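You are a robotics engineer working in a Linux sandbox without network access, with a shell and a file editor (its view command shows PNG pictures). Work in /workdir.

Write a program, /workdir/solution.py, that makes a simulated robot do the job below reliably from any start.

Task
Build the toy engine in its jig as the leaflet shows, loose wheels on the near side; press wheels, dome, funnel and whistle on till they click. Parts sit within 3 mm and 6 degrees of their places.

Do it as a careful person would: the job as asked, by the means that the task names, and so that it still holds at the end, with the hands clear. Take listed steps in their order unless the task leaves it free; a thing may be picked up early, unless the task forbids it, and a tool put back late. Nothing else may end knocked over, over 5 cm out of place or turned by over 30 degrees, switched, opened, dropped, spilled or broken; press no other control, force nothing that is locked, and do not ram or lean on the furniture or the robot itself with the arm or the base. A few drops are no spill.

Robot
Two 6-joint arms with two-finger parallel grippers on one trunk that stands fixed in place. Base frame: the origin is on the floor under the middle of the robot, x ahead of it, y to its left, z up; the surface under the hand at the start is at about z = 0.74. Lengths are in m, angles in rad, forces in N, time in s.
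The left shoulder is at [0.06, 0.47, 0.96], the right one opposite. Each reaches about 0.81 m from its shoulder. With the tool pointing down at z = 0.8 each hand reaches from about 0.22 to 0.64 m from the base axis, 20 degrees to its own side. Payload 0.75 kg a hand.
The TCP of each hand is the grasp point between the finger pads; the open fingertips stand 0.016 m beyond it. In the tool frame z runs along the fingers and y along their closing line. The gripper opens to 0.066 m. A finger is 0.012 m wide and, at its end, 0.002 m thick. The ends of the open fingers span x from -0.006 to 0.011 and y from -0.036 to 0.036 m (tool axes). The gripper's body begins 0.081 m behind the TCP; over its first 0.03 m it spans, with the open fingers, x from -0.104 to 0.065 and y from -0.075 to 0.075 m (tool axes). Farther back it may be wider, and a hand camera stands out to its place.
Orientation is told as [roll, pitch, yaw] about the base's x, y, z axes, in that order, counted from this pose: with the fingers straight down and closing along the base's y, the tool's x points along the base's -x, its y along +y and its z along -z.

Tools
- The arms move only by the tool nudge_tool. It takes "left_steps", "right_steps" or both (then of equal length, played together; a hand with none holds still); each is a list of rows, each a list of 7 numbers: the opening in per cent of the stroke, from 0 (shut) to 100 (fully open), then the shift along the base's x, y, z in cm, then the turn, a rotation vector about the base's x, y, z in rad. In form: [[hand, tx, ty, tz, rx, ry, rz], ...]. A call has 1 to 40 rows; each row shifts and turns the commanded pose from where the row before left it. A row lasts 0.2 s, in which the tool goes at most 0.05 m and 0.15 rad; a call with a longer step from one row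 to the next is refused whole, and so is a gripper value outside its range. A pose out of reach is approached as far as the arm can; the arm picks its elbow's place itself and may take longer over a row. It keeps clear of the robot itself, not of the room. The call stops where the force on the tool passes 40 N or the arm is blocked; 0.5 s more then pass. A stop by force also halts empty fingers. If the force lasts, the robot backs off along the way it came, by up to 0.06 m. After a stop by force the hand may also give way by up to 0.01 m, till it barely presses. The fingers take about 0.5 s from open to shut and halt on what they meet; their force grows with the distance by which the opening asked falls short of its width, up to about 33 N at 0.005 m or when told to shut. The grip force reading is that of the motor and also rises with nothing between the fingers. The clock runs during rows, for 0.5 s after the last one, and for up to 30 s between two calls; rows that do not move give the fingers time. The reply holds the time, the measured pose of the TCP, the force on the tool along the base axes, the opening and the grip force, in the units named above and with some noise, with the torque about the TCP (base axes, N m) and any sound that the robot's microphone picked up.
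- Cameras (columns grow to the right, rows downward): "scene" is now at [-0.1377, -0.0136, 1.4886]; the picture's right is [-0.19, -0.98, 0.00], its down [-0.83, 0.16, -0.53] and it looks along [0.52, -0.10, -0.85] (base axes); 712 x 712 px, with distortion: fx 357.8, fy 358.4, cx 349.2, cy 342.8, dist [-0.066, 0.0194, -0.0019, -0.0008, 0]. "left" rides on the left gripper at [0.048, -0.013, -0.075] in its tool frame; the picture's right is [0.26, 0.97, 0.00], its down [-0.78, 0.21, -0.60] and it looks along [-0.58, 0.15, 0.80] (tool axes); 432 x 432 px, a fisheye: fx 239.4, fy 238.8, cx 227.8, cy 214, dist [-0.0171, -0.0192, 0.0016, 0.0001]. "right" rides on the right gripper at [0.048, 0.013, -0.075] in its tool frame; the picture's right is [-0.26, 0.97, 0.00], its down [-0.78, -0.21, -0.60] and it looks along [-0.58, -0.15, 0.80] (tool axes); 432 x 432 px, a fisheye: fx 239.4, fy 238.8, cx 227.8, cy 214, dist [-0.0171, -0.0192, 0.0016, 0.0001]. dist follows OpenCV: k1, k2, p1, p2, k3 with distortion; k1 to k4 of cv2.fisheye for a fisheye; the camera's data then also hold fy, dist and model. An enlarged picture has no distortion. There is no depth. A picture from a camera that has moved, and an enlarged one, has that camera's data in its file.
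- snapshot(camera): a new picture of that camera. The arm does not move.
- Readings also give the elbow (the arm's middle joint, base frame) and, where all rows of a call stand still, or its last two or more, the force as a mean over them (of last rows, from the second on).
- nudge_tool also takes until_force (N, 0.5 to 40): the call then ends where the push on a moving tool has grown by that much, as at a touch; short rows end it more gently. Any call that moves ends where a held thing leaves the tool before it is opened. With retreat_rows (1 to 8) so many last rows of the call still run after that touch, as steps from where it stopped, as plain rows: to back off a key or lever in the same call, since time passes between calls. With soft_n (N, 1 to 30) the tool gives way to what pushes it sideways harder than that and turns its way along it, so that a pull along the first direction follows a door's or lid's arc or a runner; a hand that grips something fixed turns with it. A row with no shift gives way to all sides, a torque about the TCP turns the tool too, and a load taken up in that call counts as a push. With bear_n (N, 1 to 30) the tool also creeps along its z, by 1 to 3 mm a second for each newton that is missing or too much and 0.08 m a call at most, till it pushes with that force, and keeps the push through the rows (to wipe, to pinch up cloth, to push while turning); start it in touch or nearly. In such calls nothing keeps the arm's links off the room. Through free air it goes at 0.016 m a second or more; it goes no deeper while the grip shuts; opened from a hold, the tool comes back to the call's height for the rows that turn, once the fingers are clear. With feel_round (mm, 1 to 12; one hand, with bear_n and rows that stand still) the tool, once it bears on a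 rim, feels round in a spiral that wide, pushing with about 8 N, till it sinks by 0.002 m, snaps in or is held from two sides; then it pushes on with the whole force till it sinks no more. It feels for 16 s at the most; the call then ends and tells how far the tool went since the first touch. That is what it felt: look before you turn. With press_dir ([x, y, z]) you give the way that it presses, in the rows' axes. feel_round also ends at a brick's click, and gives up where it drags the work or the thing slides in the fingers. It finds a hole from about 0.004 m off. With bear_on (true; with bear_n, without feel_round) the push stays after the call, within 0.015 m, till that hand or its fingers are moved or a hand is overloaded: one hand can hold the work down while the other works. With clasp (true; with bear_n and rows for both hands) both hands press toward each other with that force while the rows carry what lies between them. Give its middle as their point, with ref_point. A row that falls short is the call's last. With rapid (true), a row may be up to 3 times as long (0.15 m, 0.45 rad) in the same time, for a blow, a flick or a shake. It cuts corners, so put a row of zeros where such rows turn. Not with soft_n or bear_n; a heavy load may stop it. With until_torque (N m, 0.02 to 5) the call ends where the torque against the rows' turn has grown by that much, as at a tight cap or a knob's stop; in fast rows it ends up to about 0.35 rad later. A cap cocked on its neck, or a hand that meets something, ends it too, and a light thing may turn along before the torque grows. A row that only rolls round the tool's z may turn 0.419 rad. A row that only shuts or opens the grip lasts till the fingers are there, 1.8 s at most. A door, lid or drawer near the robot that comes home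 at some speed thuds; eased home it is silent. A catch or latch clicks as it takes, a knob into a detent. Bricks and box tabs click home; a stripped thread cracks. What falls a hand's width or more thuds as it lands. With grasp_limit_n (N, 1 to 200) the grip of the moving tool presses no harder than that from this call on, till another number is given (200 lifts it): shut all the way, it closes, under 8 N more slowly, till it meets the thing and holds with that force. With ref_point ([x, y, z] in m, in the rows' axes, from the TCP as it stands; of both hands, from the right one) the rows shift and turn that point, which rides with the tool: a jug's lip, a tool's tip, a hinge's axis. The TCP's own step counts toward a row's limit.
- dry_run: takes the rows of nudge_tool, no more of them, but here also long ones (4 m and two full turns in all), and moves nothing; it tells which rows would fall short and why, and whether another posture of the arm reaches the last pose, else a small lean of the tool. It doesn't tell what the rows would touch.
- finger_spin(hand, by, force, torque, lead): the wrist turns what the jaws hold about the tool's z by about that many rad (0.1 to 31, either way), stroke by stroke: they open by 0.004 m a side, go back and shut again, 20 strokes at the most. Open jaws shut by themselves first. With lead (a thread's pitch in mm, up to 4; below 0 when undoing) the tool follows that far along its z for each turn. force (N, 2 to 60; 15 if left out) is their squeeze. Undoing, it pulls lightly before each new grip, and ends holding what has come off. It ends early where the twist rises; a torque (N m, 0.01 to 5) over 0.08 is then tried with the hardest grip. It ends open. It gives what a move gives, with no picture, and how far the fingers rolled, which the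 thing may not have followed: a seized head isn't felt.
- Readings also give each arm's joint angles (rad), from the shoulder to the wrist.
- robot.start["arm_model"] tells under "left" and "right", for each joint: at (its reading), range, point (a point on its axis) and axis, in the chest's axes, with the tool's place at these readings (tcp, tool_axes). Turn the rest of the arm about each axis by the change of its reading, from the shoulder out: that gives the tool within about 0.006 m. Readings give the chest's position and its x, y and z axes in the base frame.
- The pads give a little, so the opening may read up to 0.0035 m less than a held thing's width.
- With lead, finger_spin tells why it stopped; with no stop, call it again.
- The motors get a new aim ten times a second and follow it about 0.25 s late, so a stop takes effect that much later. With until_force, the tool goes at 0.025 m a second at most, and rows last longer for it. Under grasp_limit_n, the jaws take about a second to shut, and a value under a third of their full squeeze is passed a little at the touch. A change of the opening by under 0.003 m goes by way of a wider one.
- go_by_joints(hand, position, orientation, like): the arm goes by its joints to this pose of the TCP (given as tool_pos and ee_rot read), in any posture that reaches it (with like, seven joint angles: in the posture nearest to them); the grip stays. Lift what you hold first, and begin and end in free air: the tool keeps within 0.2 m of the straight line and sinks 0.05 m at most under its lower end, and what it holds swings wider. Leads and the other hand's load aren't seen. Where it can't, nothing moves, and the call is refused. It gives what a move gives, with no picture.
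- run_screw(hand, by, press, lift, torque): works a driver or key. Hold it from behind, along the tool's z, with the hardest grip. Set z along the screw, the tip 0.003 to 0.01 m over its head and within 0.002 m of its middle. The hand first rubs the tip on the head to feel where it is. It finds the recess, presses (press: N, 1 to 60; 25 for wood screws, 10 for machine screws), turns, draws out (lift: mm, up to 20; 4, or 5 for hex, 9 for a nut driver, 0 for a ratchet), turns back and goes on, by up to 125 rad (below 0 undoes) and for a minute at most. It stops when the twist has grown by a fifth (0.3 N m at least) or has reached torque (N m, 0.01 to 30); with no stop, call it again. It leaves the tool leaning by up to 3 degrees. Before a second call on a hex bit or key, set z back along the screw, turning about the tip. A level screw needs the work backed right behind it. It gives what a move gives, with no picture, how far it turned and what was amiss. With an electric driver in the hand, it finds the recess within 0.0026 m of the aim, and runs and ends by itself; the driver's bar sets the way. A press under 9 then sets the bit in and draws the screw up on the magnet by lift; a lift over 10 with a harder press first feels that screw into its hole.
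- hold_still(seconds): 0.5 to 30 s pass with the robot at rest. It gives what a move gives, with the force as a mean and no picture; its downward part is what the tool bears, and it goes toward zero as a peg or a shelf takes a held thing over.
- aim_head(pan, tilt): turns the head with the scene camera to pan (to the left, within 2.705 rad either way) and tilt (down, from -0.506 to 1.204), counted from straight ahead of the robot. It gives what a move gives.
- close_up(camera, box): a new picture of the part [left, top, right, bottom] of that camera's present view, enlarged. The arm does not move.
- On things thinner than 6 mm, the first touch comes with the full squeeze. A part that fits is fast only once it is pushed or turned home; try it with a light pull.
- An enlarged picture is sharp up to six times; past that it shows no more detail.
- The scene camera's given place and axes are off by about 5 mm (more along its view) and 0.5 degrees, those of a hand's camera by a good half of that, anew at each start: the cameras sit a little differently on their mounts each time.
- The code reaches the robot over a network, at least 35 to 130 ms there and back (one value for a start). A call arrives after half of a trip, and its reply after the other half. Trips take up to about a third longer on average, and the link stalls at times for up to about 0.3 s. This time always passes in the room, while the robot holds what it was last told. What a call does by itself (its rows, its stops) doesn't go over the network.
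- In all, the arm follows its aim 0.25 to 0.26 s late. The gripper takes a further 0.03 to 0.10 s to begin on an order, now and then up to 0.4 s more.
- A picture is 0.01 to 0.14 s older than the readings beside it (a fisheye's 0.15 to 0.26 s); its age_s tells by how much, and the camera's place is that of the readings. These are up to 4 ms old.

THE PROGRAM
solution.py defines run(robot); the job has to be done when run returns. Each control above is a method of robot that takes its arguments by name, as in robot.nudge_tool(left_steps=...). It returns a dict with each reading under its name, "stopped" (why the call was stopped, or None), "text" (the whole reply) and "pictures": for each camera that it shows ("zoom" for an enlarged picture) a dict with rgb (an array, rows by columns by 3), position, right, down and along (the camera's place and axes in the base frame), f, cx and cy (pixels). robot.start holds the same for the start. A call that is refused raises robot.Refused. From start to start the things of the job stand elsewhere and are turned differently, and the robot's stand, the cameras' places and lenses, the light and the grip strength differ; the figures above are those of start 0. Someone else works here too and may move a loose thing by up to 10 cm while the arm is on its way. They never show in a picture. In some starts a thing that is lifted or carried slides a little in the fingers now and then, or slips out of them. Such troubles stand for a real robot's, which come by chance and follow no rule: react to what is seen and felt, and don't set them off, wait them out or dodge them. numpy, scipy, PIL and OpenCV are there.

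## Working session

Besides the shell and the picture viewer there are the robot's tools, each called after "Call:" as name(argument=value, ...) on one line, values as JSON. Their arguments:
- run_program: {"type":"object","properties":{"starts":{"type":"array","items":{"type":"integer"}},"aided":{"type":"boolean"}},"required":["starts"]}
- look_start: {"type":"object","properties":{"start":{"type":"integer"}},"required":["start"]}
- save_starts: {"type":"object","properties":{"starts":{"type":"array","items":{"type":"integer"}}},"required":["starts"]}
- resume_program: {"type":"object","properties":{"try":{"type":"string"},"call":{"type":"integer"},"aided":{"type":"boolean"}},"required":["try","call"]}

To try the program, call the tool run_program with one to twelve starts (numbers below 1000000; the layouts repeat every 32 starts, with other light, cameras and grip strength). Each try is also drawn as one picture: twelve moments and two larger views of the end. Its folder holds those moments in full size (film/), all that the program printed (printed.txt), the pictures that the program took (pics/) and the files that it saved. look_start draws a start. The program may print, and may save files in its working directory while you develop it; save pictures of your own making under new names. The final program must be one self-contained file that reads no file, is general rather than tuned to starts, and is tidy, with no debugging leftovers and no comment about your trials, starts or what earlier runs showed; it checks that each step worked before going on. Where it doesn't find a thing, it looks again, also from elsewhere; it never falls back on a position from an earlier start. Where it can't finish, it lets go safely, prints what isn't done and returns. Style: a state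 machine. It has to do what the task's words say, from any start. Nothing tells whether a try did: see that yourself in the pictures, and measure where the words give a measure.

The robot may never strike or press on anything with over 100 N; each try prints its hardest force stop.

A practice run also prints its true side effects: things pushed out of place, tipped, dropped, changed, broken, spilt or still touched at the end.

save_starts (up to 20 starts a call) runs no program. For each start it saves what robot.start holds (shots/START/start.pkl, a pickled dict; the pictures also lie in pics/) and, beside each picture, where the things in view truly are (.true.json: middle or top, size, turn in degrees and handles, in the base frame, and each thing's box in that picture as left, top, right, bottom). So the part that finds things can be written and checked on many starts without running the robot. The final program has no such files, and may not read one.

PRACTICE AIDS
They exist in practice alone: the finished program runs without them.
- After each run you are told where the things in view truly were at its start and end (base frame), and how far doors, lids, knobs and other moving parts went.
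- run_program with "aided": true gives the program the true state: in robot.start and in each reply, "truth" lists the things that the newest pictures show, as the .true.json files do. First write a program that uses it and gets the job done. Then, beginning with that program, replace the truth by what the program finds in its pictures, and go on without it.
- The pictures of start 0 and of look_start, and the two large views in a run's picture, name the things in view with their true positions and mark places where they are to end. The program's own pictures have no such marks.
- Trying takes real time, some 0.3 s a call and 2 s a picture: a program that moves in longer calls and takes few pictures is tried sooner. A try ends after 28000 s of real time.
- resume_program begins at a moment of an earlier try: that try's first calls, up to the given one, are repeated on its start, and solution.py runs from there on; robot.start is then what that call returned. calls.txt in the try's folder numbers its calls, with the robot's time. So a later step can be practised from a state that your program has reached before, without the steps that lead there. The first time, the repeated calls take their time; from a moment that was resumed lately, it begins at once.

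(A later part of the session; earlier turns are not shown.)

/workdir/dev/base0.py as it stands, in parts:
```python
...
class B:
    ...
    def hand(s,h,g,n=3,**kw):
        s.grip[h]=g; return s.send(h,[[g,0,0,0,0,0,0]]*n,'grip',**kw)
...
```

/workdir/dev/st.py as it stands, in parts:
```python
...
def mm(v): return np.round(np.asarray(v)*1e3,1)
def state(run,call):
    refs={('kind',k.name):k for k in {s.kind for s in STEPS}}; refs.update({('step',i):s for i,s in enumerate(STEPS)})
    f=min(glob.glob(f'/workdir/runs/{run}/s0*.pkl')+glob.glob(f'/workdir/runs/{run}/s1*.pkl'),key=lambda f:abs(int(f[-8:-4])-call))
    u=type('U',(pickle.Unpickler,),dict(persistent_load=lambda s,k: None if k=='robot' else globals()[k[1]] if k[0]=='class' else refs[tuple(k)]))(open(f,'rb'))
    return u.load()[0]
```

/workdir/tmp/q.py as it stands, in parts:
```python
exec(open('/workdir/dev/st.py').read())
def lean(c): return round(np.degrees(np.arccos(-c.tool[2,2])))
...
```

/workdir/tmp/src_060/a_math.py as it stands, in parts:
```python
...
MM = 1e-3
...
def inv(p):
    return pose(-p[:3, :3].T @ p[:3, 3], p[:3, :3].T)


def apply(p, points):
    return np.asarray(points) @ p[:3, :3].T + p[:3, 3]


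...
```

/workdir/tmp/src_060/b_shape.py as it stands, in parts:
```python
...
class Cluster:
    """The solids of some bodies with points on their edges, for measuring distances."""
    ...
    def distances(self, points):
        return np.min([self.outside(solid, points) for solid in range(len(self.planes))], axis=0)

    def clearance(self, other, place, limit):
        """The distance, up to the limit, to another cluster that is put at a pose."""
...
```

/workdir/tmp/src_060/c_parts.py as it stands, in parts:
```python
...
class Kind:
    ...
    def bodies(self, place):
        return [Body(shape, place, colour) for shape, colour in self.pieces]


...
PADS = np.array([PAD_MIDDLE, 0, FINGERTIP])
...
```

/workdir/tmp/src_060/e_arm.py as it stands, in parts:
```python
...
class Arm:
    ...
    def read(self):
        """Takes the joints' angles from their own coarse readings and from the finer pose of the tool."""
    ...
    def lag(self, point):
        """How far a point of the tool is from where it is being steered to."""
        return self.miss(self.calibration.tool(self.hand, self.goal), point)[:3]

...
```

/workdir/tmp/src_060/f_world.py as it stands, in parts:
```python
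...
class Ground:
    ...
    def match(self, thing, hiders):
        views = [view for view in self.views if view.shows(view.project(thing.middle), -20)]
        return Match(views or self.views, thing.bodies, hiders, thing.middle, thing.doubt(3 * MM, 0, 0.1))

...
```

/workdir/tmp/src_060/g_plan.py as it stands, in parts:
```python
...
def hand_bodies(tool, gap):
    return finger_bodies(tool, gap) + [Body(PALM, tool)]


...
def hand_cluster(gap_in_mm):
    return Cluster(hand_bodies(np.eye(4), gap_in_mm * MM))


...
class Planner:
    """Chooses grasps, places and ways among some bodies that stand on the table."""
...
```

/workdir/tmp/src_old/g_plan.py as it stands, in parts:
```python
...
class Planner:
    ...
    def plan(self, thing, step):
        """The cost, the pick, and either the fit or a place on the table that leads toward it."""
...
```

```bash
cd /workdir; cat src/f_world.py src/h_eyes.py
```

```text
# ----------------------------------------------------------------------------- the table

class Thing:
    """One part, where it is believed to be.

    On the engine it has the step that put it there, and it is home once it has clicked or is known to be right down.
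    An axle is astray once it has been pushed back in its slot; a pushed part has not been seen since it was dragged or raked."""

    def __init__(self, kind, place, step=None):
        self.kind, self.pose, self.step, self.relays, self.presses = kind, place, step, 0, 0
        self.home = self.astray = self.pushed = False

    @property
    def bodies(self):
        return self.kind.bodies(self.pose)

    @property
    def middle(self):
        return apply(self.pose, self.kind.middle)

    @property
    def upright(self):
        return (abs(self.pose[2, 2]) if self.kind.flips else self.pose[2, 2]) > 0.95

    @property
    def propped(self):
        """Whether it lies as it only can when it leans on something."""
        ups = (self.pose @ self.kind.symmetries)[:, 2, :3]
        return max((ups @ rest[2, :3]).max() for rest in self.kind.rests) < (0.99 if self.kind.round else 0.998)

    def doubt(self, shift, height, turn):
        """Its likely motions on the table; one that leans may also tilt."""
        tilt = turn * self.propped
        return spread_of((shift, shift, max(height, 0.01 * tilt)), (tilt, tilt, 0 if self.kind.round and self.upright and not tilt else turn))


class World:
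    """The jig, the leaflet and the parts that have been found. Ghosts are finds that a closer look has not borne out."""

    def __init__(self):
        self.jig, self.leaflet, self.things, self.ghosts = None, None, [], []

    def fixtures(self):
        leaflet = [] if self.leaflet is None else [Body(LEAFLET, self.leaflet, "white")]
        return [Body(STAND, np.eye(4), "black")] + leaflet

    def engine(self, without=None):
        return [Body(JIG, self.jig, "wood")] + [body for thing in self.things if thing.step and thing is not without
                                                for body in thing.bodies]

    def engine_before(self, step):
        """The engine as it will stand when a step's turn has come."""
        return [Body(JIG, self.jig, "wood")] + [body for done in STEPS[:STEPS.index(step)] for body in done.kind.bodies(self.jig @ done.place)]

    def part_of(self, step):
        return next((thing for thing in self.things if thing.step is step), None)

    def in_line(self, kind, step):
        """The part of a kind that is on the engine in line with a step's place."""
        return first(thing for thing in self.things if thing.kind is kind and thing.step and thing.step.y == step.y)

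    @property
    def next_step(self):
        return next(filter(self.lacks, STEPS), None)

    def lacks(self, step):
        return self.part_of(step) is None

    def loose_things(self):
        return [thing for thing in self.things if not thing.step]

    def unsecured(self):
        """The parts on the engine that are not home yet, axles last."""
        return sorted((thing for thing in self.things if thing.step and not thing.home), key=lambda thing: (thing.kind is AXLE, abs(thing.step.y)))

    def loose(self, without=None):
        return [body for thing in self.loose_things() if thing is not without for body in thing.bodies]

    def bodies(self, without=None):
        return self.fixtures() + self.engine(without) + self.loose(without)

    def missing(self):
        """The kinds of the parts that have not been found, one entry a part."""
        return list((Counter(step.kind for step in STEPS) - Counter(thing.kind for thing in self.things)).elements())

    def level(self):
        """Puts the loose parts right on the table; close looks leave them a little above or below it."""
        for thing in self.loose_things():
            thing.pose = shifted(thing.pose, Z * (TABLE - apply(thing.pose, thing.kind.corners)[:, 2].min()))

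    def forget(self, thing):
        self.things.remove(thing)
        self.ghosts.append(thing)

    def believes(self, thing):
        """Whether a find is within the arms' reach, and not where the like of it has proved false twice."""
        return (min(norm((thing.middle - shoulder)[:2]) for shoulder in SHOULDERS.values()) < 0.85
                and sum(ghost.kind is thing.kind and norm(ghost.middle - thing.middle) < 0.015 for ghost in self.ghosts) < 2)

    def mat_points(self):
        return self.jig[:3, 3] + np.mgrid[-0.2:0.2:0.008, -0.55:0.55:0.008, 0:1].reshape(3, -1).T


class Ground:
    """Views from one eye, laid flat on a stretch of the table, in which parts are found by their colours."""

    STEP = 1.5 * MM

    def __init__(self, views, low, high, known):
        self.views, self.eye, self.low = views, views[0].eye, np.asarray(low, float)
        rows, columns = np.mgrid[low[0]:high[0]:self.STEP, low[1]:high[1]:self.STEP]
        grid = np.stack([rows, columns, np.full(rows.shape, TABLE)], -1)
        self.open = np.zeros(rows.shape, np.uint8)
        self.chances = {colour: np.zeros(rows.shape, np.float32) for colour in COLOURS[1:]}
        for view in views:
            pixels = view.project(grid)
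            fresh = view.shows(pixels, 2) & (self.open == 0)
            self.open[fresh] = 1
            for colour, chance in self.chances.items():
                chance[fresh] = sample(view.chance(colour), pixels[fresh])
        self.guesses = {}
        self.cover(known)

    def cells(self, points):
        """The column and row on which the eye sees each point."""
        drop = np.maximum(self.eye[2] - points[:, 2:], 0.01)
        return ((self.eye + (points - self.eye) * (self.eye[2] - TABLE) / drop)[:, :2] - self.low)[:, ::-1] / self.STEP

    def paint(self, canvas, body, value, origin=(0, 0)):
        for corners in body.shape.corners:
            outline = cv2.convexHull(((self.cells(apply(body.pose, corners)) - origin) * 8).round().astype(np.int32))
            cv2.fillConvexPoly(canvas, outline, value, shift=3)

    def cover(self, bodies):
        """Leaves out what these bodies hide."""
        hidden = np.zeros_like(self.open)
        for body in bodies:
            self.paint(hidden, body, 1)
        self.open &= 1 - cv2.dilate(hidden, np.ones((3, 3), np.uint8))

    def hidden(self, thing):
        """Whether most of a part would not show."""
        mask = np.zeros_like(self.open)
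        for body in thing.bodies:
            self.paint(mask, body, 1)
        return (mask & self.open).sum() <= 0.5 * mask.sum()

    def patches(self, colour):
        mask = cv2.morphologyEx((self.chances[colour] > 0.5) * self.open, cv2.MORPH_OPEN, np.ones((3, 3), np.uint8))
        return [tuple(stats) for stats in cv2.connectedComponentsWithStats(mask)[2][1:] if 35 < stats[4] < 30000]

    def fit(self, kind, place, patch):
        """Slides the part's silhouette over a patch. Gives the area explained, its share of the whole, and the pose."""
        cells = self.cells(apply(place, kind.corners))
        origin = np.floor(cells.min(0)) - 4
        labels = np.zeros((np.ceil(cells.max(0)) + 5 - origin).astype(int)[::-1], np.uint8)
        for label, body in enumerate(kind.bodies(place), 1):
            self.paint(labels, body, label, origin)
        around = cv2.dilate(labels, np.ones((7, 7), np.uint8)).astype(bool) & (labels == 0)
        margin = np.maximum(np.array(labels.shape[::-1]) - patch[2:4], 0) + 5
        corner, size = np.array(patch[:2]) - margin, np.array(patch[2:4]) + 2 * margin

        def window(image):
            return cv2.warpAffine(image, np.c_[np.eye(2), -corner], tuple(map(int, size)), flags=cv2.INTER_NEAREST)

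        def slide(image, template):
            return cv2.matchTemplate(image, template.astype(np.float32), cv2.TM_CCORR)

        seen = window(self.open).astype(np.float32)
        gain = -slide(seen * window(self.chances[kind.colour]), around)
        for label, (_, colour) in enumerate(kind.pieces, 1):
            gain += slide(seen * (1.7 * window(self.chances[colour]) - 0.7), labels == label)
        _, best, _, at = cv2.minMaxLoc(gain)
        share = best / max(slide(seen, labels > 0)[at[::-1]], 0.5 * np.count_nonzero(labels))
        nearer = 1 - kind.height / 2 / (self.eye[2] - TABLE)
        return best, share, shifted(place, np.r_[(corner + at - origin)[::-1] * self.STEP * nearer, 0])

    def guess(self, kind, patch, fallen):
        """The best fit to a patch for each way that the part can lie, the best first; standing is likelier."""
        if (kind, patch, fallen) not in self.guesses:
            centre = np.r_[self.low + (np.array(patch[:2]) + np.array(patch[2:4]) / 2)[::-1] * self.STEP, TABLE]
            centre[:2] += (self.eye - centre)[:2] * kind.height / 2 / (self.eye[2] - TABLE)
            count = 6 if kind is CAB else 30 if kind is PLATE else 12
            upright, fits = [0] if kind.round else np.arange(count) * 2 * np.pi / kind.turns / count, []
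            for k, lie in enumerate(kind.lies if fallen else kind.lies[:1]):
                places = [pose(centre, rot(Z * yaw)) @ lie for yaw in (np.arange(24) * np.pi / 12 if k else upright)]
                area, share, place = self.fit(kind, max((self.fit(kind, place, patch) for place in places), key=lambda fit: fit[0])[2], patch)
                fits.append((area * (0.9 if k else 1), share, place))
            self.guesses[kind, patch, fallen] = sorted(fits, key=lambda fit: -fit[0])
        return self.guesses[kind, patch, fallen]

    def match(self, thing, hiders):
        views = [view for view in self.views if view.shows(view.project(thing.middle), -20)]
        return Match(views or self.views, thing.bodies, hiders, thing.middle, thing.doubt(3 * MM, 0, 0.1))

    def confirms(self, thing, hiders):
        """Whether a part still lies where it was."""
        match = self.match(thing, hiders)
        return match.score > 0.62 and np.abs(match.amounts).max() < 2.5

    def find(self, kinds, hiders, fallen, believes):
        """The parts of these kinds that show, best explained first, each confirmed by its edges."""
        kinds, found, refused = list(kinds), [], set()
        while True:
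            guesses = [(*self.guess(kind, patch, fallen)[0][:2], kind, patch) for kind in dict.fromkeys(kinds)
                       for patch in self.patches(kind.colour) if (kind, patch) not in refused]
            guesses = [guess for guess in guesses if guess[1] > 0.3]
            if not guesses:
                return found
            most, _, kind, patch = max(guesses, key=lambda guess: guess[0] * guess[1])
            things = [Thing(kind, place) for area, _, place in self.guess(kind, patch, fallen) if area > 0.6 * most]
            matches = [(self.match(thing, hiders + [body for other in found for body in other.bodies]), thing) for thing in things]
            match, thing = max(matches, key=lambda pair: pair[0].score + 0.06 * pair[1].upright - 0.06 * pair[1].propped)
            if match.score < 0.62 or not believes(thing):
                refused.add((kind, patch))
                continue
            thing.pose = match.motion @ thing.pose
            found.append(thing)
            kinds.remove(kind)
            self.cover(thing.bodies)


# ----------------------------------------------------------------------------- seeing

class Bore:
    """A wheel seen so closely that it hides everything but what shows through its hole."""

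    colour, margin = "wood", 0.0

    def __init__(self, place):
        self.pose = place

    def hides(self, eye, points, skin=0):
        eye, points = apply(inv(self.pose), eye), apply(inv(self.pose), points)
        crossings = [eye + (points - eye) * ((depth - eye[2]) / (points - eye)[:, 2:]).clip(0, 1) for depth in (0.7 * MM, 11.3 * MM)]
        return np.linalg.norm(np.array(crossings)[..., :2], axis=-1).max(0) > 4.15 * MM


class Eyes:
    """Keeps the world up to date with the head camera and the hands' cameras."""

    def __init__(self, link, world):
        self.link, self.world, self.mats = link, world, {hand: [] for hand in HANDS}

    def head_view(self):
        view = View(self.link.call("snapshot", camera="scene")["pictures"]["scene"])
        view.balance(self.world.mat_points())
        return view

    def enlarged(self, camera, whole, point, radius):
        """A camera's enlarged view of a ball about a point."""
        half = np.clip(whole.focal[0] * radius / norm(point - whole.eye), 36, whole.size.min() / 2)
        u, v = whole.project(point).clip(half, whole.size - half)
        box = [int(u - half), int(v - half), int(u + half), int(v + half)]
        view = View(self.link.call("close_up", camera=camera, box=box)["pictures"]["zoom"])
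        view.pose, view.mat, view.fingers = whole.pose @ inv(whole.given) @ view.pose, whole.mat, whole.fingers
        if camera == "scene":
            view.balance(self.world.mat_points(), whole.mat)
        return view

    def find_jig(self):
        """Finds the jig where the head looks, and the leaflet behind it. Tells whether the jig was there."""
        world, ahead = self.world, 0.7 * self.link.readings["head pan, tilt"][0]
        world.jig = pose((0.48, ahead, TABLE))
        whole = self.head_view()
        for offset in (0, 0.08, -0.08, 0.18, -0.18):
            world.jig = pose((0.48, ahead + offset, TABLE))
            world.jig = Match([whole], world.engine(), [], world.jig[:3, 3], spread_of((0.05, 0.05, 0), (0, 0, 0.03))).motion @ world.jig
            close = self.enlarged("scene", whole, world.jig[:3, 3] + Z * 0.05, 0.19)
            match = Match([close], world.engine(), [], world.jig[:3, 3], spread_of((0.005, 0.005, 0), (0, 0, 0.02)))
            if match.score > 0.6:
                world.jig = match.motion @ world.jig
                break
        else:
            return False
        guesses = [shifted(world.jig, np.array([x, y, 0])) for x in (0.2, 0.3) for y in (-0.07, 0.07)]
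        matches = [(Match([whole], [Body(LEAFLET, guess, "white")], world.engine(), guess[:3, 3],
                          spread_of((0.04, 0.04, 0), (0, 0, 0.15))), guess) for guess in guesses]
        match, guess = max(matches, key=lambda pair: pair[0].score)
        world.leaflet = match.motion @ guess
        return True

    def survey(self, fallen):
        """Checks each loose part with the head camera, and looks for those that are not where they were."""
        world, whole, jig = self.world, self.head_view(), self.world.jig[:3, 3]
        views = [self.enlarged("scene", whole, np.array([x, jig[1] + y, TABLE]), radius)
                 for x, radius in ((0.63, 0.25), (0.36, 0.26)) for y in (0, 0.38, -0.38)]
        ground = Ground(views, jig[:2] - (0.245, 0.62), jig[:2] + (0.37, 0.62), world.fixtures() + world.engine())
        unseen = [thing for thing in world.loose_things() if ground.hidden(thing)]
        gone = [thing for thing in world.loose_things() if thing not in unseen and not ground.confirms(thing, world.bodies(thing))]
        world.things = [thing for thing in world.things if thing not in gone + unseen]
        ground.cover(world.loose())
        for thing in ground.find(world.missing(), world.bodies(), fallen, world.believes):
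            thing.relays = max([other.relays for other in gone if other.kind is thing.kind], default=0)
            if not any(other.kind is thing.kind and norm(other.middle - thing.middle) < 0.025 for other in unseen):
                world.things.append(thing)
        for thing in unseen:
            if thing.kind in world.missing() and all(norm(thing.middle - other.middle) > 0.02 for other in world.things):
                world.things.append(thing)

    def engine_view(self):
        """The head camera's enlarged view of the engine, laid onto the jig."""
        world = self.world
        view = self.enlarged("scene", self.head_view(), world.jig[:3, 3] + Z * 0.07, 0.15)
        match = Match([view], world.engine()[:1], world.engine()[1:] + world.loose(), world.jig[:3, 3] + Z * 0.04, spread_of(4 * MM, 0.008))
        if match.score > 0.5:
            view.pose = inv(match.motion) @ view.pose
        return view

    def hand_view(self, arm):
        self.link.call("hold_still", seconds=0.5)
        arm.read()
        view = View(self.link.call("snapshot", camera=arm.hand)["pictures"][arm.hand])
        view.ride(arm)
        if len(self.mats[arm.hand]) < 7:
            view.balance(self.world.mat_points())
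            self.mats[arm.hand].append(view.mat)
        view.balance(self.world.mat_points(), np.median(self.mats[arm.hand], 0))
        return view

    def sight_engine(self, arm, view, without=None):
        """Matches the engine and learns from it. Gives the motion from where it is believed to be to where it is seen."""
        doubt = 2 * arm.calibration.camera_doubt(arm.hand, arm.q) + np.diag(np.repeat([0.8 * MM, 0.003], 3) ** 2)
        match = Match([view], self.world.engine(without), view.fingers + self.world.loose() + (without.bodies if without else []),
                      view.eye, np.linalg.cholesky(doubt))
        if match.score < 0.55 or match.count < 40:
            return None
        seen = inv(match.motion) @ view.pose
        arm.calibration.add_sighting(arm.hand, arm.q, seen, match.covariance)
        view.ride(arm)
        return view.pose @ inv(seen)

    @staticmethod
    def sight_fingers(arm, view):
        """Learns the camera's mount from how it sees the fingers."""
        view.pose = arm.calibration.mount(arm.hand)
        match = Match([view], finger_bodies(np.eye(4), arm.gap), [], view.eye, spread_of(3 * MM, 0.005))
        if match.score > 0.6:
            arm.calibration.add_mount(arm.hand, inv(match.motion) @ view.pose, match.covariance)

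    def locate(self, view, thing, spread, least=0.62, farthest=np.inf):
        """Matches a part where it is believed to be. Tells whether it shows there."""
        match = Match([view], thing.bodies, view.fingers + self.world.bodies(thing), thing.middle, spread)
        if match.score < least or match.count < 12 or np.abs(match.amounts).max() > farthest:
            return False
        thing.pose = match.motion @ thing.pose
        return True

    def sight_seated(self, view, thing):
        """Matches a part on the engine, in its place or short of it. Tells whether it shows."""
        if thing.kind is AXLE:
            return self.sight_axle(view, thing, 0.55)
        place, entry = self.world.jig @ thing.step.place, self.world.jig[:3, :3] @ thing.step.entry
        spreads = ([((2, 0.6, 0.8), 0), ((3, 1, 1.5), (0, 0.1, 0.06))] if thing.kind is WHEEL
                   else [((1.3, 0.8, 1.5), 0), ((1.3, 0.8, 7), 0)])
        seen = any(self.locate(view, thing, spread_of(np.array(shift) * MM, turn), 0.6, farthest=5) for shift, turn in spreads)
        thing.pose = shifted(place, entry * (entry @ (thing.middle - apply(place, thing.kind.middle))))
        return seen

    def confirm(self, arm, whole, thing):
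        """Whether a hand's view from above shows a part about where it is believed to be."""
        self.sight_engine(arm, whole, without=thing)
        view = self.enlarged(arm.hand, whole, thing.middle, 0.03 + np.ptp(thing.kind.corners, axis=0).max() / 2)
        if not thing.step:
            return self.locate_loose(arm, view, thing, 4 * MM, 0.05) or self.refind(whole, thing)
        return self.sight_axle(view, thing, 0.6, rough=True) if thing.kind is AXLE else self.sight_seated(view, thing)

    def locate_loose(self, arm, view, thing, shift, turn):
        height = np.sqrt(arm.calibration.camera_doubt(arm.hand, arm.q)[2, 2] + (0.5 * MM) ** 2)
        return self.locate(view, thing, thing.doubt(shift, height, turn))

    def search(self, view, point, radius, kinds, fallen, without=None):
        """The parts of some kinds that a hand's view shows about a point, beside those that are known."""
        known = view.fingers + self.world.bodies(without)
        return Ground([view], point[:2] - radius, point[:2] + radius, known).find(kinds, known, fallen, self.world.believes)

    def refind(self, view, thing):
        """Searches for a loose part around where it was believed to be. Tells whether it shows."""
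        for found in self.search(view, thing.middle, 0.14, [thing.kind], True, without=thing):
            thing.pose = found.pose
            return True
        return False

    def sight_held(self, view, load, doubt=1.0, wary=False):
        """Matches the part in the fingers, as it was taken or as it has slid since. Tells how well it shows.

        When wary, nothing but a plain slide changes the hold."""
        tool, kind = load.arm.tool, load.thing.kind
        place = tool @ inv(load.taken)

        def match(slide, swing, tilt):
            spread = np.kron(np.eye(2), tool[:3, :3]) @ spread_of((slide, 0.4 * MM, slide), (tilt, swing, tilt))
            if kind is AXLE:
                spread[:3] -= 0.9 * np.outer(place[:3, 2], place[:3, 2]) @ spread[:3]
            return Match([view], kind.bodies(place), view.fingers + self.world.bodies(load.thing),
                         apply(tool, (PAD_MIDDLE, 0, FINGERTIP - 3 * MM)), spread, plain=kind is AXLE)

        sure, best = 0.55 if kind is AXLE else 0.78, match(*np.array([0.5 * MM, 0.008, 0.005]) * doubt)
        if best.score < (0.55 if wary else 0.85):
            slid = max((match(*sizes) for sizes in ((1.5 * MM, 0.03, 0.015), (5 * MM, 0.2, 0.02))), key=lambda option: option.score)
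            if slid.score > max(0.88 if wary else sure, best.score + 0.15):
                best, load.taken, wary = slid, inv(slid.motion @ place) @ tool, False
        if best.score > sure and not wary:
            load.hold = inv(best.motion @ place) @ tool
        return best.score

    def sight_axle(self, view, axle, least, rough=False):
        """Matches an axle in its slot, where it tips over the chassis' far edge: its shaft, or roughly by its wheel. Tells whether it shows."""
        motions = np.array([[0.6 * MM, 0, 0, 0, 0, 0], [0.7 * MM, 0, 0, 0, 0.045, 0], [0, 0.4 * MM, 0, 0, 0, 0],
                            [0, 0, 0, 0, 0, 0.01], [0, 0, 0.2 * MM, 0, 0, 0]]).T * (2.5 if rough else 1)
        match = Match([view], axle.bodies if rough else axle.bodies[1:], view.fingers + self.world.bodies(axle),
                      apply(self.world.jig, (0.02, axle.step.y, 0.028)), np.kron(np.eye(2), self.world.jig[:3, :3]) @ motions, plain=not rough)
        if match.score > least:
            axle.pose = match.motion @ axle.pose
        return match.score > least

    def sight_through_wheel(self, load, axle, doubts):
        """Matches the held wheel's hole and the axle's end that shows in it. Tells of each whether it was there."""
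        def sight_hole():
            hole = Match([view], [Body(WHEEL_FACE, load.place, "red")], [], load.place[:3, 3], spread_of(0.6 * MM, 0), plain=True)
            if hole.score > 0.5:
                load.hold = inv(hole.motion @ load.place) @ load.arm.tool
            return hole.score > 0.5

        whole = self.hand_view(load.arm)
        view = self.enlarged(load.arm.hand, whole, apply(load.place, WHEEL.middle), 0.013)
        held = sight_hole() or (self.sight_held(whole, load) > 0.8) | sight_hole()
        x, y, depth = apply(inv(load.place) @ axle.pose, Z * AXLE.height)
        place = shifted(axle.pose, load.place[:3, :3] @ (-x, -y, 0) * (depth > 0))
        end = Match([view], AXLE.bodies(place)[1:], [Bore(load.place)], apply(place, Z * AXLE.height),
                    np.kron(np.eye(2), self.world.jig[:3, :3]) @ spread_of(np.array(doubts) * MM, 0), plain=True)
        if held and end.score > 0.4:
            axle.pose = end.motion @ place
        return held, held and end.score > 0.4
```

```bash
cd /workdir; awk '$1>=1675 && $1<=1720' runs/060_start8/o.txt | cut -c1-230; echo; awk '$1>=1885 && $1<=1932' runs/060_start8/o.txt | cut -c1-230; cat dev/x2.py dev/x3.py | head -40
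```

```text
1675 FIT call 826 real 2340
1676   held v235 0.97 n 72 0.97  [-0.  -0.2  0.4 -6.8  9.2 -6.3] gap 42.5
1688   engine v236 0.86/316 [-0.3 -0.   0.2]
1688   held v236 0.98 n 55 0.98  [-0.2  0.   0.2  0.6 -2.9  0.3] gap 42.5
1688   axle v237 0.84/358 True tip [-30.5  52.6  40.7] tilt 8.6
1691   settle n 1 [ 0.1 -0.3 -0.4  2.5  1.3 -2.3]
1692   bore v239 0.70/148 hole 0.80 True True tip in wheel [ 0.1 -0.4 -9.6] in jig [-30.5  52.4  40.8]
1694   bore v241 0.69/163 hole 0.81 True True tip in wheel [ 0.2 -0.3 -5.2] in jig [-30.5  52.8  40.8]
1697   bore v243 0.65/220 hole 0.82 True True tip in wheel [-0.7  1.5 -2.6] in jig [-30.8  52.6  40.8]
1699   bore v245 0.58/183 hole 0.80 True True tip in wheel [ 0.3 -0.1 -2. ] in jig [-30.6  52.7  41.1]
1700 AX #852 32/3/82 32/0/90 29/1/86 ['fit', 'thread']
1701   bore v247 0.31/194 hole 0.81 True False tip in wheel [ 0.5 -0.6  1.9] in jig [-30.6  52.7  41.1]
1702 AX #856 34/2/82 32/0/90 29/1/86 ['fit', 'thread']
1703 AX #857 35/2/82 32/0/90 29/1/86 ['fit', 'thread']
1703   bore v249 0.40/214 hole 0.81 True False tip in wheel [ 0.9 -0.6  4.4] in jig [-30.6  52.7  41.1]
1705 AX #860 36/2/81 32/0/90 29/2/86 ['fit', 'thread']
1706 AX #861 36/2/81 32/0/90 29/2/85 ['fit', 'thread']
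1706   bore v251 0.39/213 hole 0.82 True False tip in wheel [-0.1  0.5  6. ] in jig [-30.6  52.7  41.1]
1707 AX #864 39/2/81 32/0/90 29/2/85 ['fit', 'thread']
1708   bore v253 0.39/208 hole 0.83 True False tip in wheel [0.8 0.2 8. ] in jig [-30.6  52.7  41.1]
1709 AX #868 40/1/83 32/0/90 30/2/85 ['fit', 'thread']
1710 AX #869 42/0/87 32/0/90 30/2/85 ['fit', 'thread']
1711 AX #870 - 32/0/90 30/2/84 ['thread', 'let_go', 'bear']
1713   gap 50.6 -> 49.9
1714 INSPECT call 872 real 2421
1714 TRUE the wheel at +52 mm [(array([-28.,   2., -21.]), 162, -124.0)]
1715   engine v254 0.85/296 [ 0.1 -0.2  0.2]
1715   locate wheel v254 0.16/55 False [0. 0. 0. 0. 0. 0.]
1715   locate wheel v254 0.12/54 False [0. 0. 0. 0. 0. 0.]
1715 TROUBLE the wheel at +52 mm does not show in its place
1715 RECOVER call 874 real 2424
1715 SURVEY call 874 real 2424

1885   locate wheel v283 0.98/44 True [-2.1  0.7  1.5  0.   0.   0. ]
1887   locate wheel v284 0.84/55 True [-0.2 -0.2  0.5  0.   0.   0. ]
1888   settle n 0 [ 0.   1.  -0.1  3.4 -1.5  5.1]
1889   settle n 1 [ 0.8 -0.2 -0.3  2.8 -2.2  3.2]
1891   gap 0.0 -> 43.2
1892 FIT call 995 real 2633
1893   held v285 0.92 n 74 0.92  [  2.   -0.9  -2.   54.7 -72.8  35.6] gap 43.2
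1904   engine v286 0.79/317 [-1.  -0.4 -0.2]
1904   held v286 0.74 0.81 0.86 n 53 0.74  [0. 0. 0. 0. 0. 0.] gap 43.2
1904   axle v287 0.76/399 True tip [-33.5  52.   33.9] tilt 1.9
1907   settle n 1 [ 0.6  0.3  0.1 -0.5  0.6 -0.6]
1908   held v288 0.93 n 59 0.93  [ -0.1   0.3  -0.3   3.4 -19.6   1.6] gap 43.2
1908   bore v289 0.36/136 hole 0.29 True False tip in wheel [-0.4 -0.2 -9.4] in jig [-33.5  52.   33.9]
1911   held v290 0.90 n 61 0.90  [ -0.    0.3  -0.5   4.7 -19.1   2.3] gap 43.2
1911   bore v291 0.33/132 hole 0.26 True False tip in wheel [-0.1 -0.1 -5.4] in jig [-33.5  52.   33.9]
1913   held v292 0.92 n 55 0.92  [ -0.1   0.3  -0.3   2.2 -19.5  -0.2] gap 43.2
1913   bore v293 0.19/115 hole 0.27 True False tip in wheel [ 0.6 -0.2 -2.9] in jig [-33.5  52.   33.9]
1915 AX #1017 29/1/88 32/0/90 29/2/85 ['fit', 'thread']
1916   held v294 0.82 0.84 0.94 n 58 0.82  [  0.5   0.3  -0.9   4.4 -10.5   6.2] gap 43.2
1916   bore v295 0.21/125 hole 0.28 True False tip in wheel [-0.3  0.2  1.4] in jig [-33.5  52.   33.9]
1918 AX #1022 29/1/88 32/0/90 30/2/85 ['fit', 'thread']
1918   held v296 0.86 n 60 0.86  [  0.2   0.3  -0.5   4.  -11.9   1.9] gap 43.2
1918   bore v297 0.08/175 hole 0.26 True False tip in wheel [-0.1  0.2  4.3] in jig [-33.5  52.   33.9]
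1920 AX #1025 30/1/87 32/0/90 30/2/85 ['fit', 'thread']
1921   held v298 0.90 n 64 0.90  [ -0.1   0.1  -0.3   8.  -11.8   5. ] gap 43.2
1921   bore v299 0.06/195 hole 0.26 True False tip in wheel [-0.9  0.3  7. ] in jig [-33.5  52.   33.9]
1922 AX #1029 31/0/89 32/0/90 30/2/85 ['fit', 'thread']
1923 AX #1030 32/0/89 32/0/90 30/2/85 ['fit', 'thread']
1923   held v300 0.91 n 57 0.91  [  0.1   0.2  -0.4   6.7 -12.2   3.9] gap 43.2
1923   bore v301 0.08/221 hole 0.28 True False tip in wheel [ 0.5 -0.4  9.1] in jig [-33.5  52.   33.9]
1925 AX #1033 32/0/89 32/0/90 30/2/84 ['fit', 'thread']
1926 AX #1034 33/1/88 33/0/90 32/4/78 ['fit', 'thread']
1927 AX #1035 33/0/88 33/0/90 - ['thread', 'let_go', 'bear']
1928 AX #1036 - 33/0/90 - ['thread', 'let_go', 'set_gap']
1928   gap 48.0 -> 48.2
1929 INSPECT call 1037 real 2703
1929 TRUE the wheel at +52 mm [(array([-29.,   1., -21.]), 19, 104.0)]
1930   engine v302 0.83/318 [ 0.2 -0.1 -0.2]
1930   locate wheel v302 0.08/40 False [0. 0. 0. 0. 0. 0.]
1930   locate wheel v302 0.12/39 False [0. 0. 0. 0. 0. 0.]
1930 TROUBLE the wheel at +52 mm does not show in its place
1930 RECOVER call 1039 real 2705
1930 SURVEY call 1039 real 2705
W=[None]
def TW():
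    j=_J[0]; p=apply(j.world.jig,(0,W[0].step.y,.033)); out=[]
    for name,dx in (('axle',0),('loose',-.028)):
        t=[x for x in j.link.readings['truth'] if name in x['name'] and norm(np.array(x['centre'])-p-(dx,0,0))<.025]
        out+=[(round((x['centre'][0]-p[0])*1e3),round(x['centre'][2]*1e3),x['tilt']) for x in t]
    return out
def tips(a):
    J=inv(_J[0].world.jig)@a.tool; t=[apply(J,(PAD_MIDDLE,s*a.gap/2,FINGERTIP)) for s in (1,-1)]; t.sort(key=lambda v:-v[0]); return mm(np.r_[t[0][::2],t[1][::2]])
_p=Hands.pinch
def pinch(s,w,*a):
    W[0]=w
    try: _p(s,w,*a); P('PINCH',a,w.step,w.home,TW())
    finally: W[0]=None
Hands.pinch=pinch
wrapm(Arm,'bear',lambda s,r,a,k: W[0] and P('T',a[0].round(),tips(s),TW()))
wrapm(Arm,'set_gap',lambda s,r,a,k: W[0] and P('T gap',mm(s.gap),tips(s),TW()))
wrapm(Arm,'settle',lambda s,r,a,k: W[0] and P('T set',tips(s),TW()))
def TT(s,thing):
    t=[x for x in s.link.readings['truth'] if thing.kind.name.split()[-1] in x['name'] and ('loose' in x['name'])==(thing.kind is WHEEL) and ('roof' in x['name'])==(thing.kind is ROOF)]
    p=apply(s.world.jig@thing.step.place,thing.kind.middle); t.sort(key=lambda x:norm(np.array(x['centre'])-p))
    return [(mm(np.array(x['centre'])-p).round(),x['tilt'],x.get('yaw')) for x in t[:1]]
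wrapm(Hands,'inspect',lambda s,r,a,k,pre=lambda s,t: P('TRUE',t.step,TT(s,t)): 0)
_pf=Hands.push_flush
def push_flush(s,a):
    W[0]=a
    try: P('T before flush',TW()); _pf(s,a); P('T after flush',TW())
    finally: W[0]=None
Hands.push_flush=push_flush
def AXS():
    j=_J[0]; out=[]
    for y in SLOTS:
        p=apply(j.world.jig,(0,y*MM,.033)); t=[x for x in j.link.readings['truth'] if 'axle' in x['name'] and norm(np.array(x['centre'])-p)<.028 and x['tilt']>60]
        out+=['%d/%d/%d'%(round(x['centre'][0]*1e3)%100,round(x['centre'][2]*1e3)-773,x['tilt']) for x in t[:1]] or ['-']
    return ' '.join(out)
_ax=['']; _lc2=Link.call
def _call2(self,control,**a):
    r=_lc2(self,control,**a); j=_J[0]
    if j and j.world.jig is not None and j.world.next_step in STEPS[:7] and 'truth' in j.link.readings:
        s=AXS()
```

```bash
cd /workdir; awk '$1>=419 && $1<=625' runs/060_start40/o.txt | cut -c1-200 | grep -v "locate\|engine v" | head -70; echo; awk '$1>=225 && $1<=262' runs/060_start31/o.txt | cut -c1-260
```

```text
 419   DRAGGED True buffer beam touch [6. 0. 8.] stroke [ 92. -91.] hand [ 92. -92.  -0.] [('fer beam', [0.48, -0.014, 0.748], 90, 1.0)] [('fer beam', [0.486, -0.022, 0.75], 180, -2.0)]
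 419 SURVEY call 202 real 539
 431   search v63 [('buffer beam', array([490., -20., 750.]))]
 431   examine buffer beam True
 441   survey missing [] fallen []
 441 PLAN s217 [the axle at +52 mm] buffer beam at [490. -20.] right lean 33>33 w 16.0 cost 2.8+1.7 to [ 614. -473.] 7s
 441 PICK call 217 real 581
 463 TROUBLE something holds the right hand up
 463 RECOVER call 226 real 597
 464 SURVEY call 227 real 597
 473   survey missing [] fallen []
 473 PLAN s236 [the axle at +52 mm] buffer beam at [489. -20.] right lean 33>33 w 16.0 cost 3.0+1.7 to [ 614. -473.] 8s
 473 PICK call 236 real 627
 495 TROUBLE something holds the right hand up
 495 RECOVER call 245 real 642
 496 SURVEY call 246 real 643
 504   survey missing [] fallen []
 504 PLAN s255 [the axle at +52 mm] buffer beam at [490. -20.] right lean 38>38 w 16.0 cost 2.8+1.9 to [ 614. -473.] 13s
 504 PICK call 255 real 678
 528 TROUBLE something holds the right hand up
 528 RECOVER call 264 real 693
 529 SURVEY call 265 real 694
 538   survey missing [] fallen []
 538 PLAN s274 [the axle at +52 mm] buffer beam at [490. -20.] right lean 29>29 w 16.0 cost 3.1+1.6 to [ 454. -398.] 8s
 538 PICK call 274 real 724
 560   #283 nudge_tool stops so far: 1, the hardest at 40 N | stopped in row 4 (right hand): the force on the tool passed its limit at 40 N (the readings are from after the stop); the commanded pose i
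 560 TROUBLE the right arm was stopped: stopped in row 4 (right hand): the force on the tool passed its limit at 40 N (the readings are from after the stop); the commanded pose is now the measured one
 560 RECOVER call 283 real 739
 560   #284 nudge_tool stops so far: 1, the hardest at 40 N
 560 SURVEY call 284 real 740
 562   #285 nudge_tool stops so far: 1, the hardest at 40 N
 568   #286 nudge_tool stops so far: 1, the hardest at 40 N
 568   survey missing [] fallen []
 568 PLAN s293 [the axle at +52 mm] buffer beam at [489. -20.] right lean 48>48 w 16.0 cost 3.3+2.3 to [ 614. -473.] 7s
 568 PICK call 293 real 768
 577   #294 nudge_tool stops so far: 1, the hardest at 40 N
 584   #295 nudge_tool stops so far: 1, the hardest at 40 N
 586   #296 nudge_tool stops so far: 1, the hardest at 40 N
 587   #297 hold_still stops so far: 1, the hardest at 40 N
 588   #299 nudge_tool stops so far: 1, the hardest at 40 N
 589   #300 hold_still stops so far: 1, the hardest at 40 N
 591   #302 nudge_tool stops so far: 1, the hardest at 40 N
 591 TROUBLE something holds the right hand up
 591 RECOVER call 302 real 782
 592   #303 nudge_tool stops so far: 2, the hardest at 40 N | stopped in row 2 (right hand): the force on the tool passed its limit at 40 N (the readings are from after the stop); the commanded pose i
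 592 TROUBLE the right arm was stopped: stopped in row 2 (right hand): the force on the tool passed its limit at 40 N (the readings are from after the stop); the commanded pose is now the measured one
 592 RECOVER call 303 real 783
 592 SURVEY call 303 real 783
 594   #304 nudge_tool stops so far: 2, the hardest at 40 N
 601   #305 nudge_tool stops so far: 2, the hardest at 40 N
 601   survey missing [] fallen []
 601 PLAN s312 [the axle at +52 mm] buffer beam at [489. -21.] right lean 33>33 w 16.0 cost 3.6+2.5 to [ 614. -473.] 8s
 601 PICK call 312 real 810
 609   #313 nudge_tool stops so far: 2, the hardest at 40 N
 616   #314 nudge_tool stops so far: 2, the hardest at 40 N
 617   #315 nudge_tool stops so far: 2, the hardest at 40 N
 618   #316 hold_still stops so far: 2, the hardest at 40 N
 620   #318 nudge_tool stops so far: 2, the hardest at 40 N
 621   #319 hold_still stops so far: 2, the hardest at 40 N
 623   #321 nudge_tool stops so far: 3, the hardest at 42 N | stopped in row 4 (right hand): the force on the tool passed its limit at 42 N (the readings are from after the stop); the commanded pose i
 623 TROUBLE the right arm was stopped: stopped in row 4 (right hand): the force on the tool passed its limit at 42 N (the readings are from after the stop); the commanded pose is now the measured one
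 623 RECOVER call 321 real 823
 624   #322 nudge_tool stops so far: 3, the hardest at 42 N
 624 SURVEY call 322 real 825

 232   locate buffer beam v28 0.99/56 True [-2.6 -1.5  0.2  0.  -0.   8. ]
 234   locate buffer beam v29 1.00/66 True [ 0.2  0.2  0.1 -0.   0.   1.8]
 236   settle n 0 [-0.5  0.8 -0.6 -1.3  1.2 -5.4]
 237   settle n 2 [ 0.  -0.9  0.5 -3.   4.4 -9.6]
 239   gap 0.0 -> 14.9
 240 SET_DOWN call 123 real 242
 251   held v30 0.24 0.32 0.80 n 48 0.80 SLID [  -8.    -3.3    6.5  149.8 -695.2  -53. ] gap 14.5
 253   #129 nudge_tool stops so far: 1, the hardest at 56 N | stopped in row 6 (left hand): the force on the tool passed its limit at 56 N (the readings are from after the stop); the commanded pose is now the measured one
 253 TROUBLE the left arm was stopped: stopped in row 6 (left hand): the force on the tool passed its limit at 56 N (the readings are from after the stop); the commanded pose is now the measured one
 253 RECOVER call 129 real 255
 254   #130 nudge_tool stops so far: 2, the hardest at 56 N | stopped in row 3 (left hand): the force on the tool passed its limit at 56 N (the readings are from after the stop); the commanded pose is now the measured one
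 254 TROUBLE the left arm was stopped: stopped in row 3 (left hand): the force on the tool passed its limit at 56 N (the readings are from after the stop); the commanded pose is now the measured one
 254 RECOVER call 130 real 256
 256   #131 nudge_tool stops so far: 2, the hardest at 56 N
 261   #132 nudge_tool stops so far: 2, the hardest at 56 N
 262   #133 nudge_tool stops so far: 2, the hardest at 56 N
```

View /workdir/runs/060_start40/film.png

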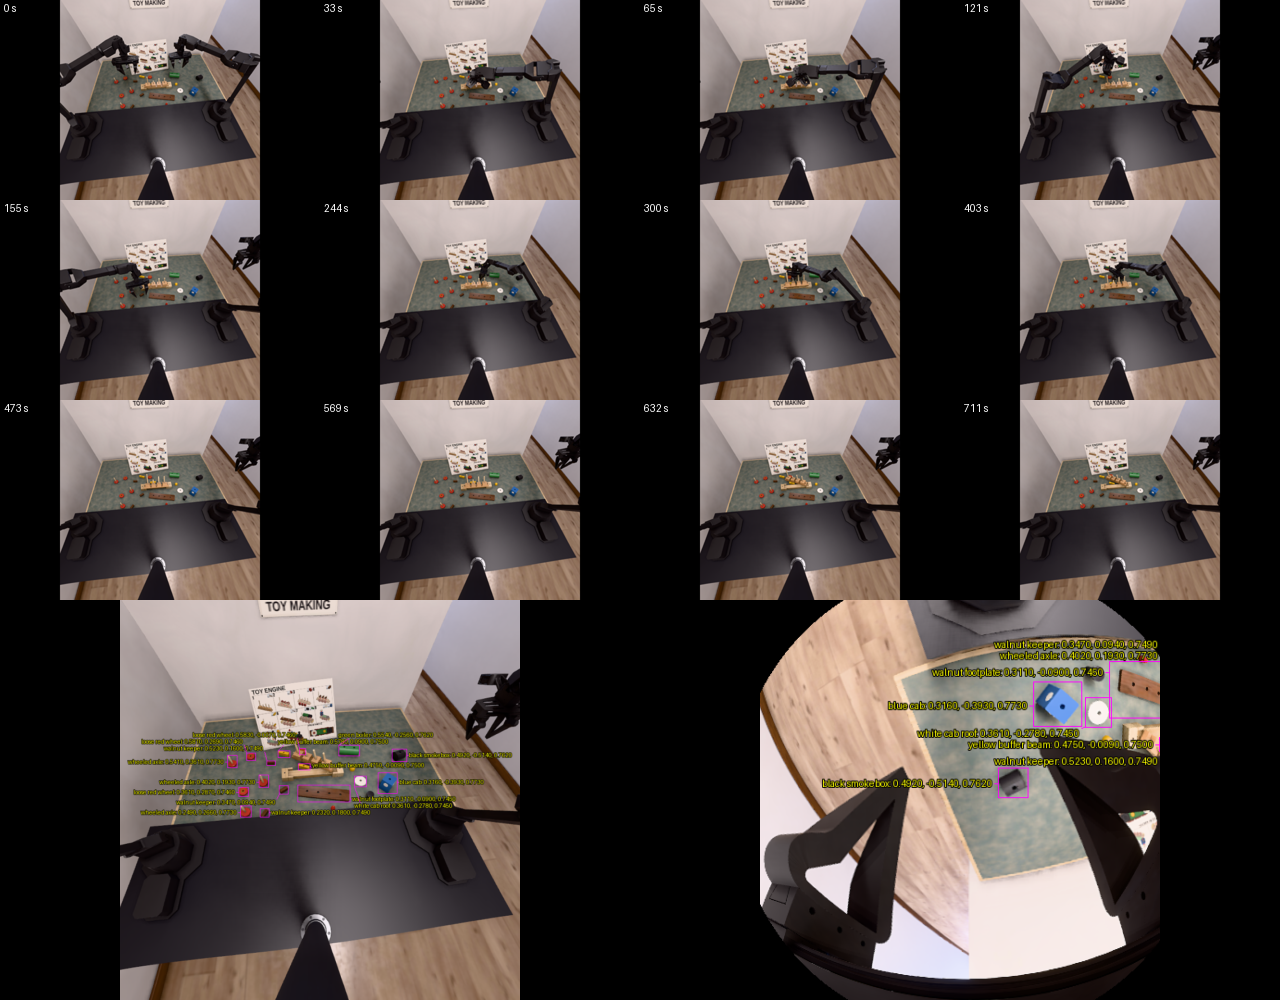

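```bash
cd /workdir; cat dev/st.py; cat > tmp/hu.py <<'E'
exec(open('/workdir/dev/st.py').read())
import re
for f in sorted(glob.glob('/workdir/runs/0[56]*/o.txt')):
    L=open(f).read().splitlines(); run=f.split('/')[-2]
    for i,l in enumerate(L[:-1]):
        if 'TROUBLE' in l and ('holds the' in l or 'force on the tool' in l or 'blocked' in l) and 'RECOVER' in L[i+1]:
            n=int(L[i+1].split()[3]); st=[x for x in L[:i] if re.match(r'\s*\d+ [A-Z_]+ call',x)][-1].split()[1]
            try: job=state(run,n)
            except Exception as e: print(run,n,'ERR',repr(e)[:60]); continue
            a=job.hands.out; w=job.world
            if a is None: continue
            T=a.tool; hb=hand_bodies(T,a.gap); H=Cluster(hb)
            out=[]
            for y,top in ((78,154),(26,97.6),(-26,122.2),(-78,122.2)):
                pts=apply(w.jig,np.array([(0,y,z) for z in np.arange(58,top+.1,2)])*MM); d=H.distances(pts); k=d.argmin()
                if d[k]<.04: out.append(f'peg{y} d {mm(d[k])-5:.0f} at {mm(apply(inv(T),pts[k])).round()} top {mm(apply(inv(T),pts[-1])).round()}')
            pl=Planner(w,job.arms,w.bodies(job.plan.thing))
            print(run,n,st,a.hand[0],job.plan.thing.kind.name[:5],'gap %.0f'%mm(a.gap),'clr %.0f'%mm(pl.clearance(a,hand_cluster(round(a.gap/MM)),a.q,.03)[0]),'push(tool)',mm(-T[:3,:3].T@a.lag(PADS)).round(),' | '.join(out))
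E
python3 tmp/hu.py 2>&1 | cut -c1-260
```

```text
"""loads a saved job state offline: exec this, then job=state('045_start4',391)"""
exec(open('/workdir/dev/lib.py').read())
def mm(v): return np.round(np.asarray(v)*1e3,1)
def state(run,call):
    refs={('kind',k.name):k for k in {s.kind for s in STEPS}}; refs.update({('step',i):s for i,s in enumerate(STEPS)})
    f=min(glob.glob(f'/workdir/runs/{run}/s0*.pkl')+glob.glob(f'/workdir/runs/{run}/s1*.pkl'),key=lambda f:abs(int(f[-8:-4])-call))
    u=type('U',(pickle.Unpickler,),dict(persistent_load=lambda s,k: None if k=='robot' else globals()[k[1]] if k[0]=='class' else refs[tuple(k)]))(open(f,'rb'))
    return u.load()[0]
050_start12 666 PICK r keepe gap 51 clr 25 push(tool) [ 8.  6. -7.] 
050_start12 686 PICK l keepe gap 27 clr 30 push(tool) [ -3.   2. -19.] peg78 d 26 at [-147.   54. -135.] top [-132.   54. -170.]
050_start12 705 PICK l keepe gap 26 clr 30 push(tool) [ -6.  -5. -21.] 
050_start14 330 FIT r axle gap 7 clr 4 push(tool) [-4. -6.  4.] peg78 d 21 at [-24.  26.  28.] top [-102.   26.  -28.] | peg26 d 21 at [-24. -26.  28.] top [-55. -26.   6.]
050_start15 553 PICK r wheel gap 54 clr 10 push(tool) [ 2. -6. -5.] peg78 d 34 at [ 74. -96. -42.] top [104. -96. -94.] | peg26 d 26 at [ 77. -45. -20.] top [ 87. -45. -38.] | peg-26 d 31 at [102.   5. -36.] top [112.   5. -53.]
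050_start6 554 PRESS r wheel gap 0 clr 14 push(tool) [ -4.   7. -12.] peg-26 d 12 at [ 55.  -2. -33.] top [ 55.   4. -46.] | peg-78 d 10 at [ 55. -44. -66.] top [ 55. -43. -67.]
053_start3 1238 FIT r footp gap 58 clr 30 push(tool) [-6.  1. 10.] peg-26 d 27 at [-10.  -2.  47.] top [-10.  -2.  47.]
053_start6 528 PRESS r wheel gap 0 clr 10 push(tool) [-2.  5. -7.] peg78 d 34 at [ 54. 113. -34.] top [ 54. 116. -42.] | peg26 d 34 at [ 54.  45. -10.] top [ 54.  45. -10.] | peg-26 d 11 at [ 53.  -1. -35.] top [ 53.   8. -55.] | peg-78 d 9 at [ 53. -45. -64.]
054_start0 1150 FIT r keepe gap 39 clr 8 push(tool) [ 6.  2. -8.] peg26 d 12 at [22. -1. 32.] top [37. -1.  8.] | peg-26 d 15 at [-25.  -0.   8.] top [  8.  -1. -42.] | peg-78 d 6 at [-35.  -0. -71.] top [-35.  -0. -71.]
054_start0 1727 PICK r dome gap 39 clr 30 push(tool) [9. 0. 2.] 
054_start13 986 PICK r buffe gap 66 clr 23 push(tool) [ 4. -0.  7.] 
054_start8 211 FIT l axle gap 7 clr 3 push(tool) [-8. -4. -4.] peg78 d 21 at [-26.  27.  24.] top [-94.  27. -44.] | peg26 d 21 at [-26. -25.  24.] top [-53. -25.  -3.]
054_start8 749 PRESS r wheel gap 66 clr 1 push(tool) [-4. -4. -9.] peg78 d 22 at [-125.  -45.  -78.] top [-125.  -45.  -78.] | peg26 d 33 at [-73. -22. -14.] top [-73. -25. -24.] | peg-26 d 1 at [-21. -34. -48.] top [-21. -34. -48.] | peg-78 d 1 at [ 31. -33. 
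056_start31 1043 PICK r footp gap 66 clr -8 push(tool) [  5.  -1. -29.] 
056_start31 1062 PICK r footp gap 66 clr -8 push(tool) [ -1.  -0. -17.] 
056_start31 1081 PICK r footp gap 66 clr -8 push(tool) [  1.   1. -19.] 
056_start31 1100 PICK r footp gap 66 clr -9 push(tool) [ -1.  -1. -16.] 
056_start31 1119 PICK r footp gap 66 clr -9 push(tool) [  1.  -0. -17.] 
056_start31 1138 PICK r footp gap 66 clr -8 push(tool) [  3.  -1. -23.] 
056_start31 1157 PICK r footp gap 66 clr -9 push(tool) [ -1.  -1. -17.] 
056_start31 1176 PICK r footp gap 66 clr -9 push(tool) [  3.  -1. -21.] 
056_start35 538 PRESS r wheel gap 66 clr 13 push(tool) [ 4.  3. -8.] peg78 d 12 at [ 55.  29. -34.] top [ 56.  31. -40.] | peg26 d 13 at [-9. 17.  0.] top [-9. 17.  0.] | peg-26 d 17 at [-52.  30. -36.] top [-52.  30. -36.]
056_start38 397 PUSH_BACK r wheel gap 0 clr 17 push(tool) [ 2. -5. -8.] peg78 d 34 at [ -52. -114.  -36.] top [ -52. -114.  -36.] | peg-26 d 16 at [-53.   3. -30.] top [-53.  -6. -50.] | peg-78 d 13 at [-53.  43. -68.] top [-53.  42. -71.]
059_start8 220 RAKE r footp gap 57 clr 17 push(tool) [-17.  -2.  -7.] peg78 d 16 at [-4. 57.  8.] top [-4. 57.  8.] | peg-26 d 25 at [ 73.  76. -66.] top [ 73.  76. -66.]
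060_start31 129 SET_DOWN l buffe gap 14 clr 16 push(tool) [0. 0. 0.] 
060_start31 130 RECOVER l buffe gap 14 clr 19 push(tool) [0. 0. 0.] 
060_start40 175 DRAG l buffe gap 0 clr 23 push(tool) [-32.  19. -24.] peg78 d 25 at [ 79. -54. -42.] top [ 58. -91. -90.]
060_start40 226 PICK r buffe gap 27 clr 20 push(tool) [  2. -20. -32.] peg-26 d 22 at [-50.  88. -46.] top [-50.  88. -46.] | peg-78 d 20 at [  9. 100. -48.] top [ -8. 102. -73.]
060_start40 245 PICK r buffe gap 27 clr 19 push(tool) [  4. -21. -31.] peg-26 d 24 at [-53.  83. -46.] top [-55.  84. -49.] | peg-78 d 18 at [  4.  98. -50.] top [-13.  99. -76.]
060_start40 264 PICK r buffe gap 27 clr 21 push(tool) [ -3. -20. -32.] peg-26 d 28 at [-50.  90. -40.] top [-50.  90. -40.] | peg-78 d 20 at [  7. 100. -49.] top [-10. 103. -71.]
060_start40 283 PICK r buffe gap 34 clr 18 push(tool) [0. 0. 0.] peg-26 d 23 at [ 50. -82. -45.] top [ 53. -83. -50.] | peg-78 d 18 at [ -3. -98. -51.] top [ 10. -99. -74.]
060_start40 302 PICK r buffe gap 27 clr 16 push(tool) [ -6. -24. -36.] peg-78 d 24 at [ -3. 104. -46.] top [-24. 107. -64.]
060_start40 303 RECOVER r buffe gap 26 clr -8 push(tool) [0. 0. 0.] peg26 d 32 at [-73.  31. -13.] top [-81.  32. -22.] | peg-26 d 3 at [-35.  51. -43.] top [-65.  55. -73.] | peg-78 d -9 at [ -2.  71. -78.] top [ -30.   75. -105.]
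060_start40 321 PICK r buffe gap 27 clr 10 push(tool) [0. 0. 0.] peg-26 d 28 at [-32.  90. -40.] top [-32.  90. -40.] | peg-78 d 9 at [ 18.  89. -60.] top [ 11.  90. -69.]
060_start8 321 DRAG r buffe gap 0 clr 7 push(tool) [  2.   8. -15.] peg-26 d 26 at [ 70. -59. -20.] top [ 81. -66. -40.] | peg-78 d 7 at [ 34. -67. -62.] top [ 36. -68. -65.]
060_start8 342 DRAG r buffe gap 0 clr 11 push(tool) [-6.  3. -8.] peg-26 d 16 at [ 86. -34. -52.] top [ 88. -35. -56.] | peg-78 d 14 at [ 40. -59. -56.] top [ 45. -62. -66.]
060_start8 452 DRAG r buffe gap 0 clr 5 push(tool) [ 3.  4. -9.] peg-26 d 27 at [ 77. -53. -18.] top [ 87. -58. -32.] | peg-78 d 13 at [ 40. -62. -55.] top [ 44. -65. -61.]
```

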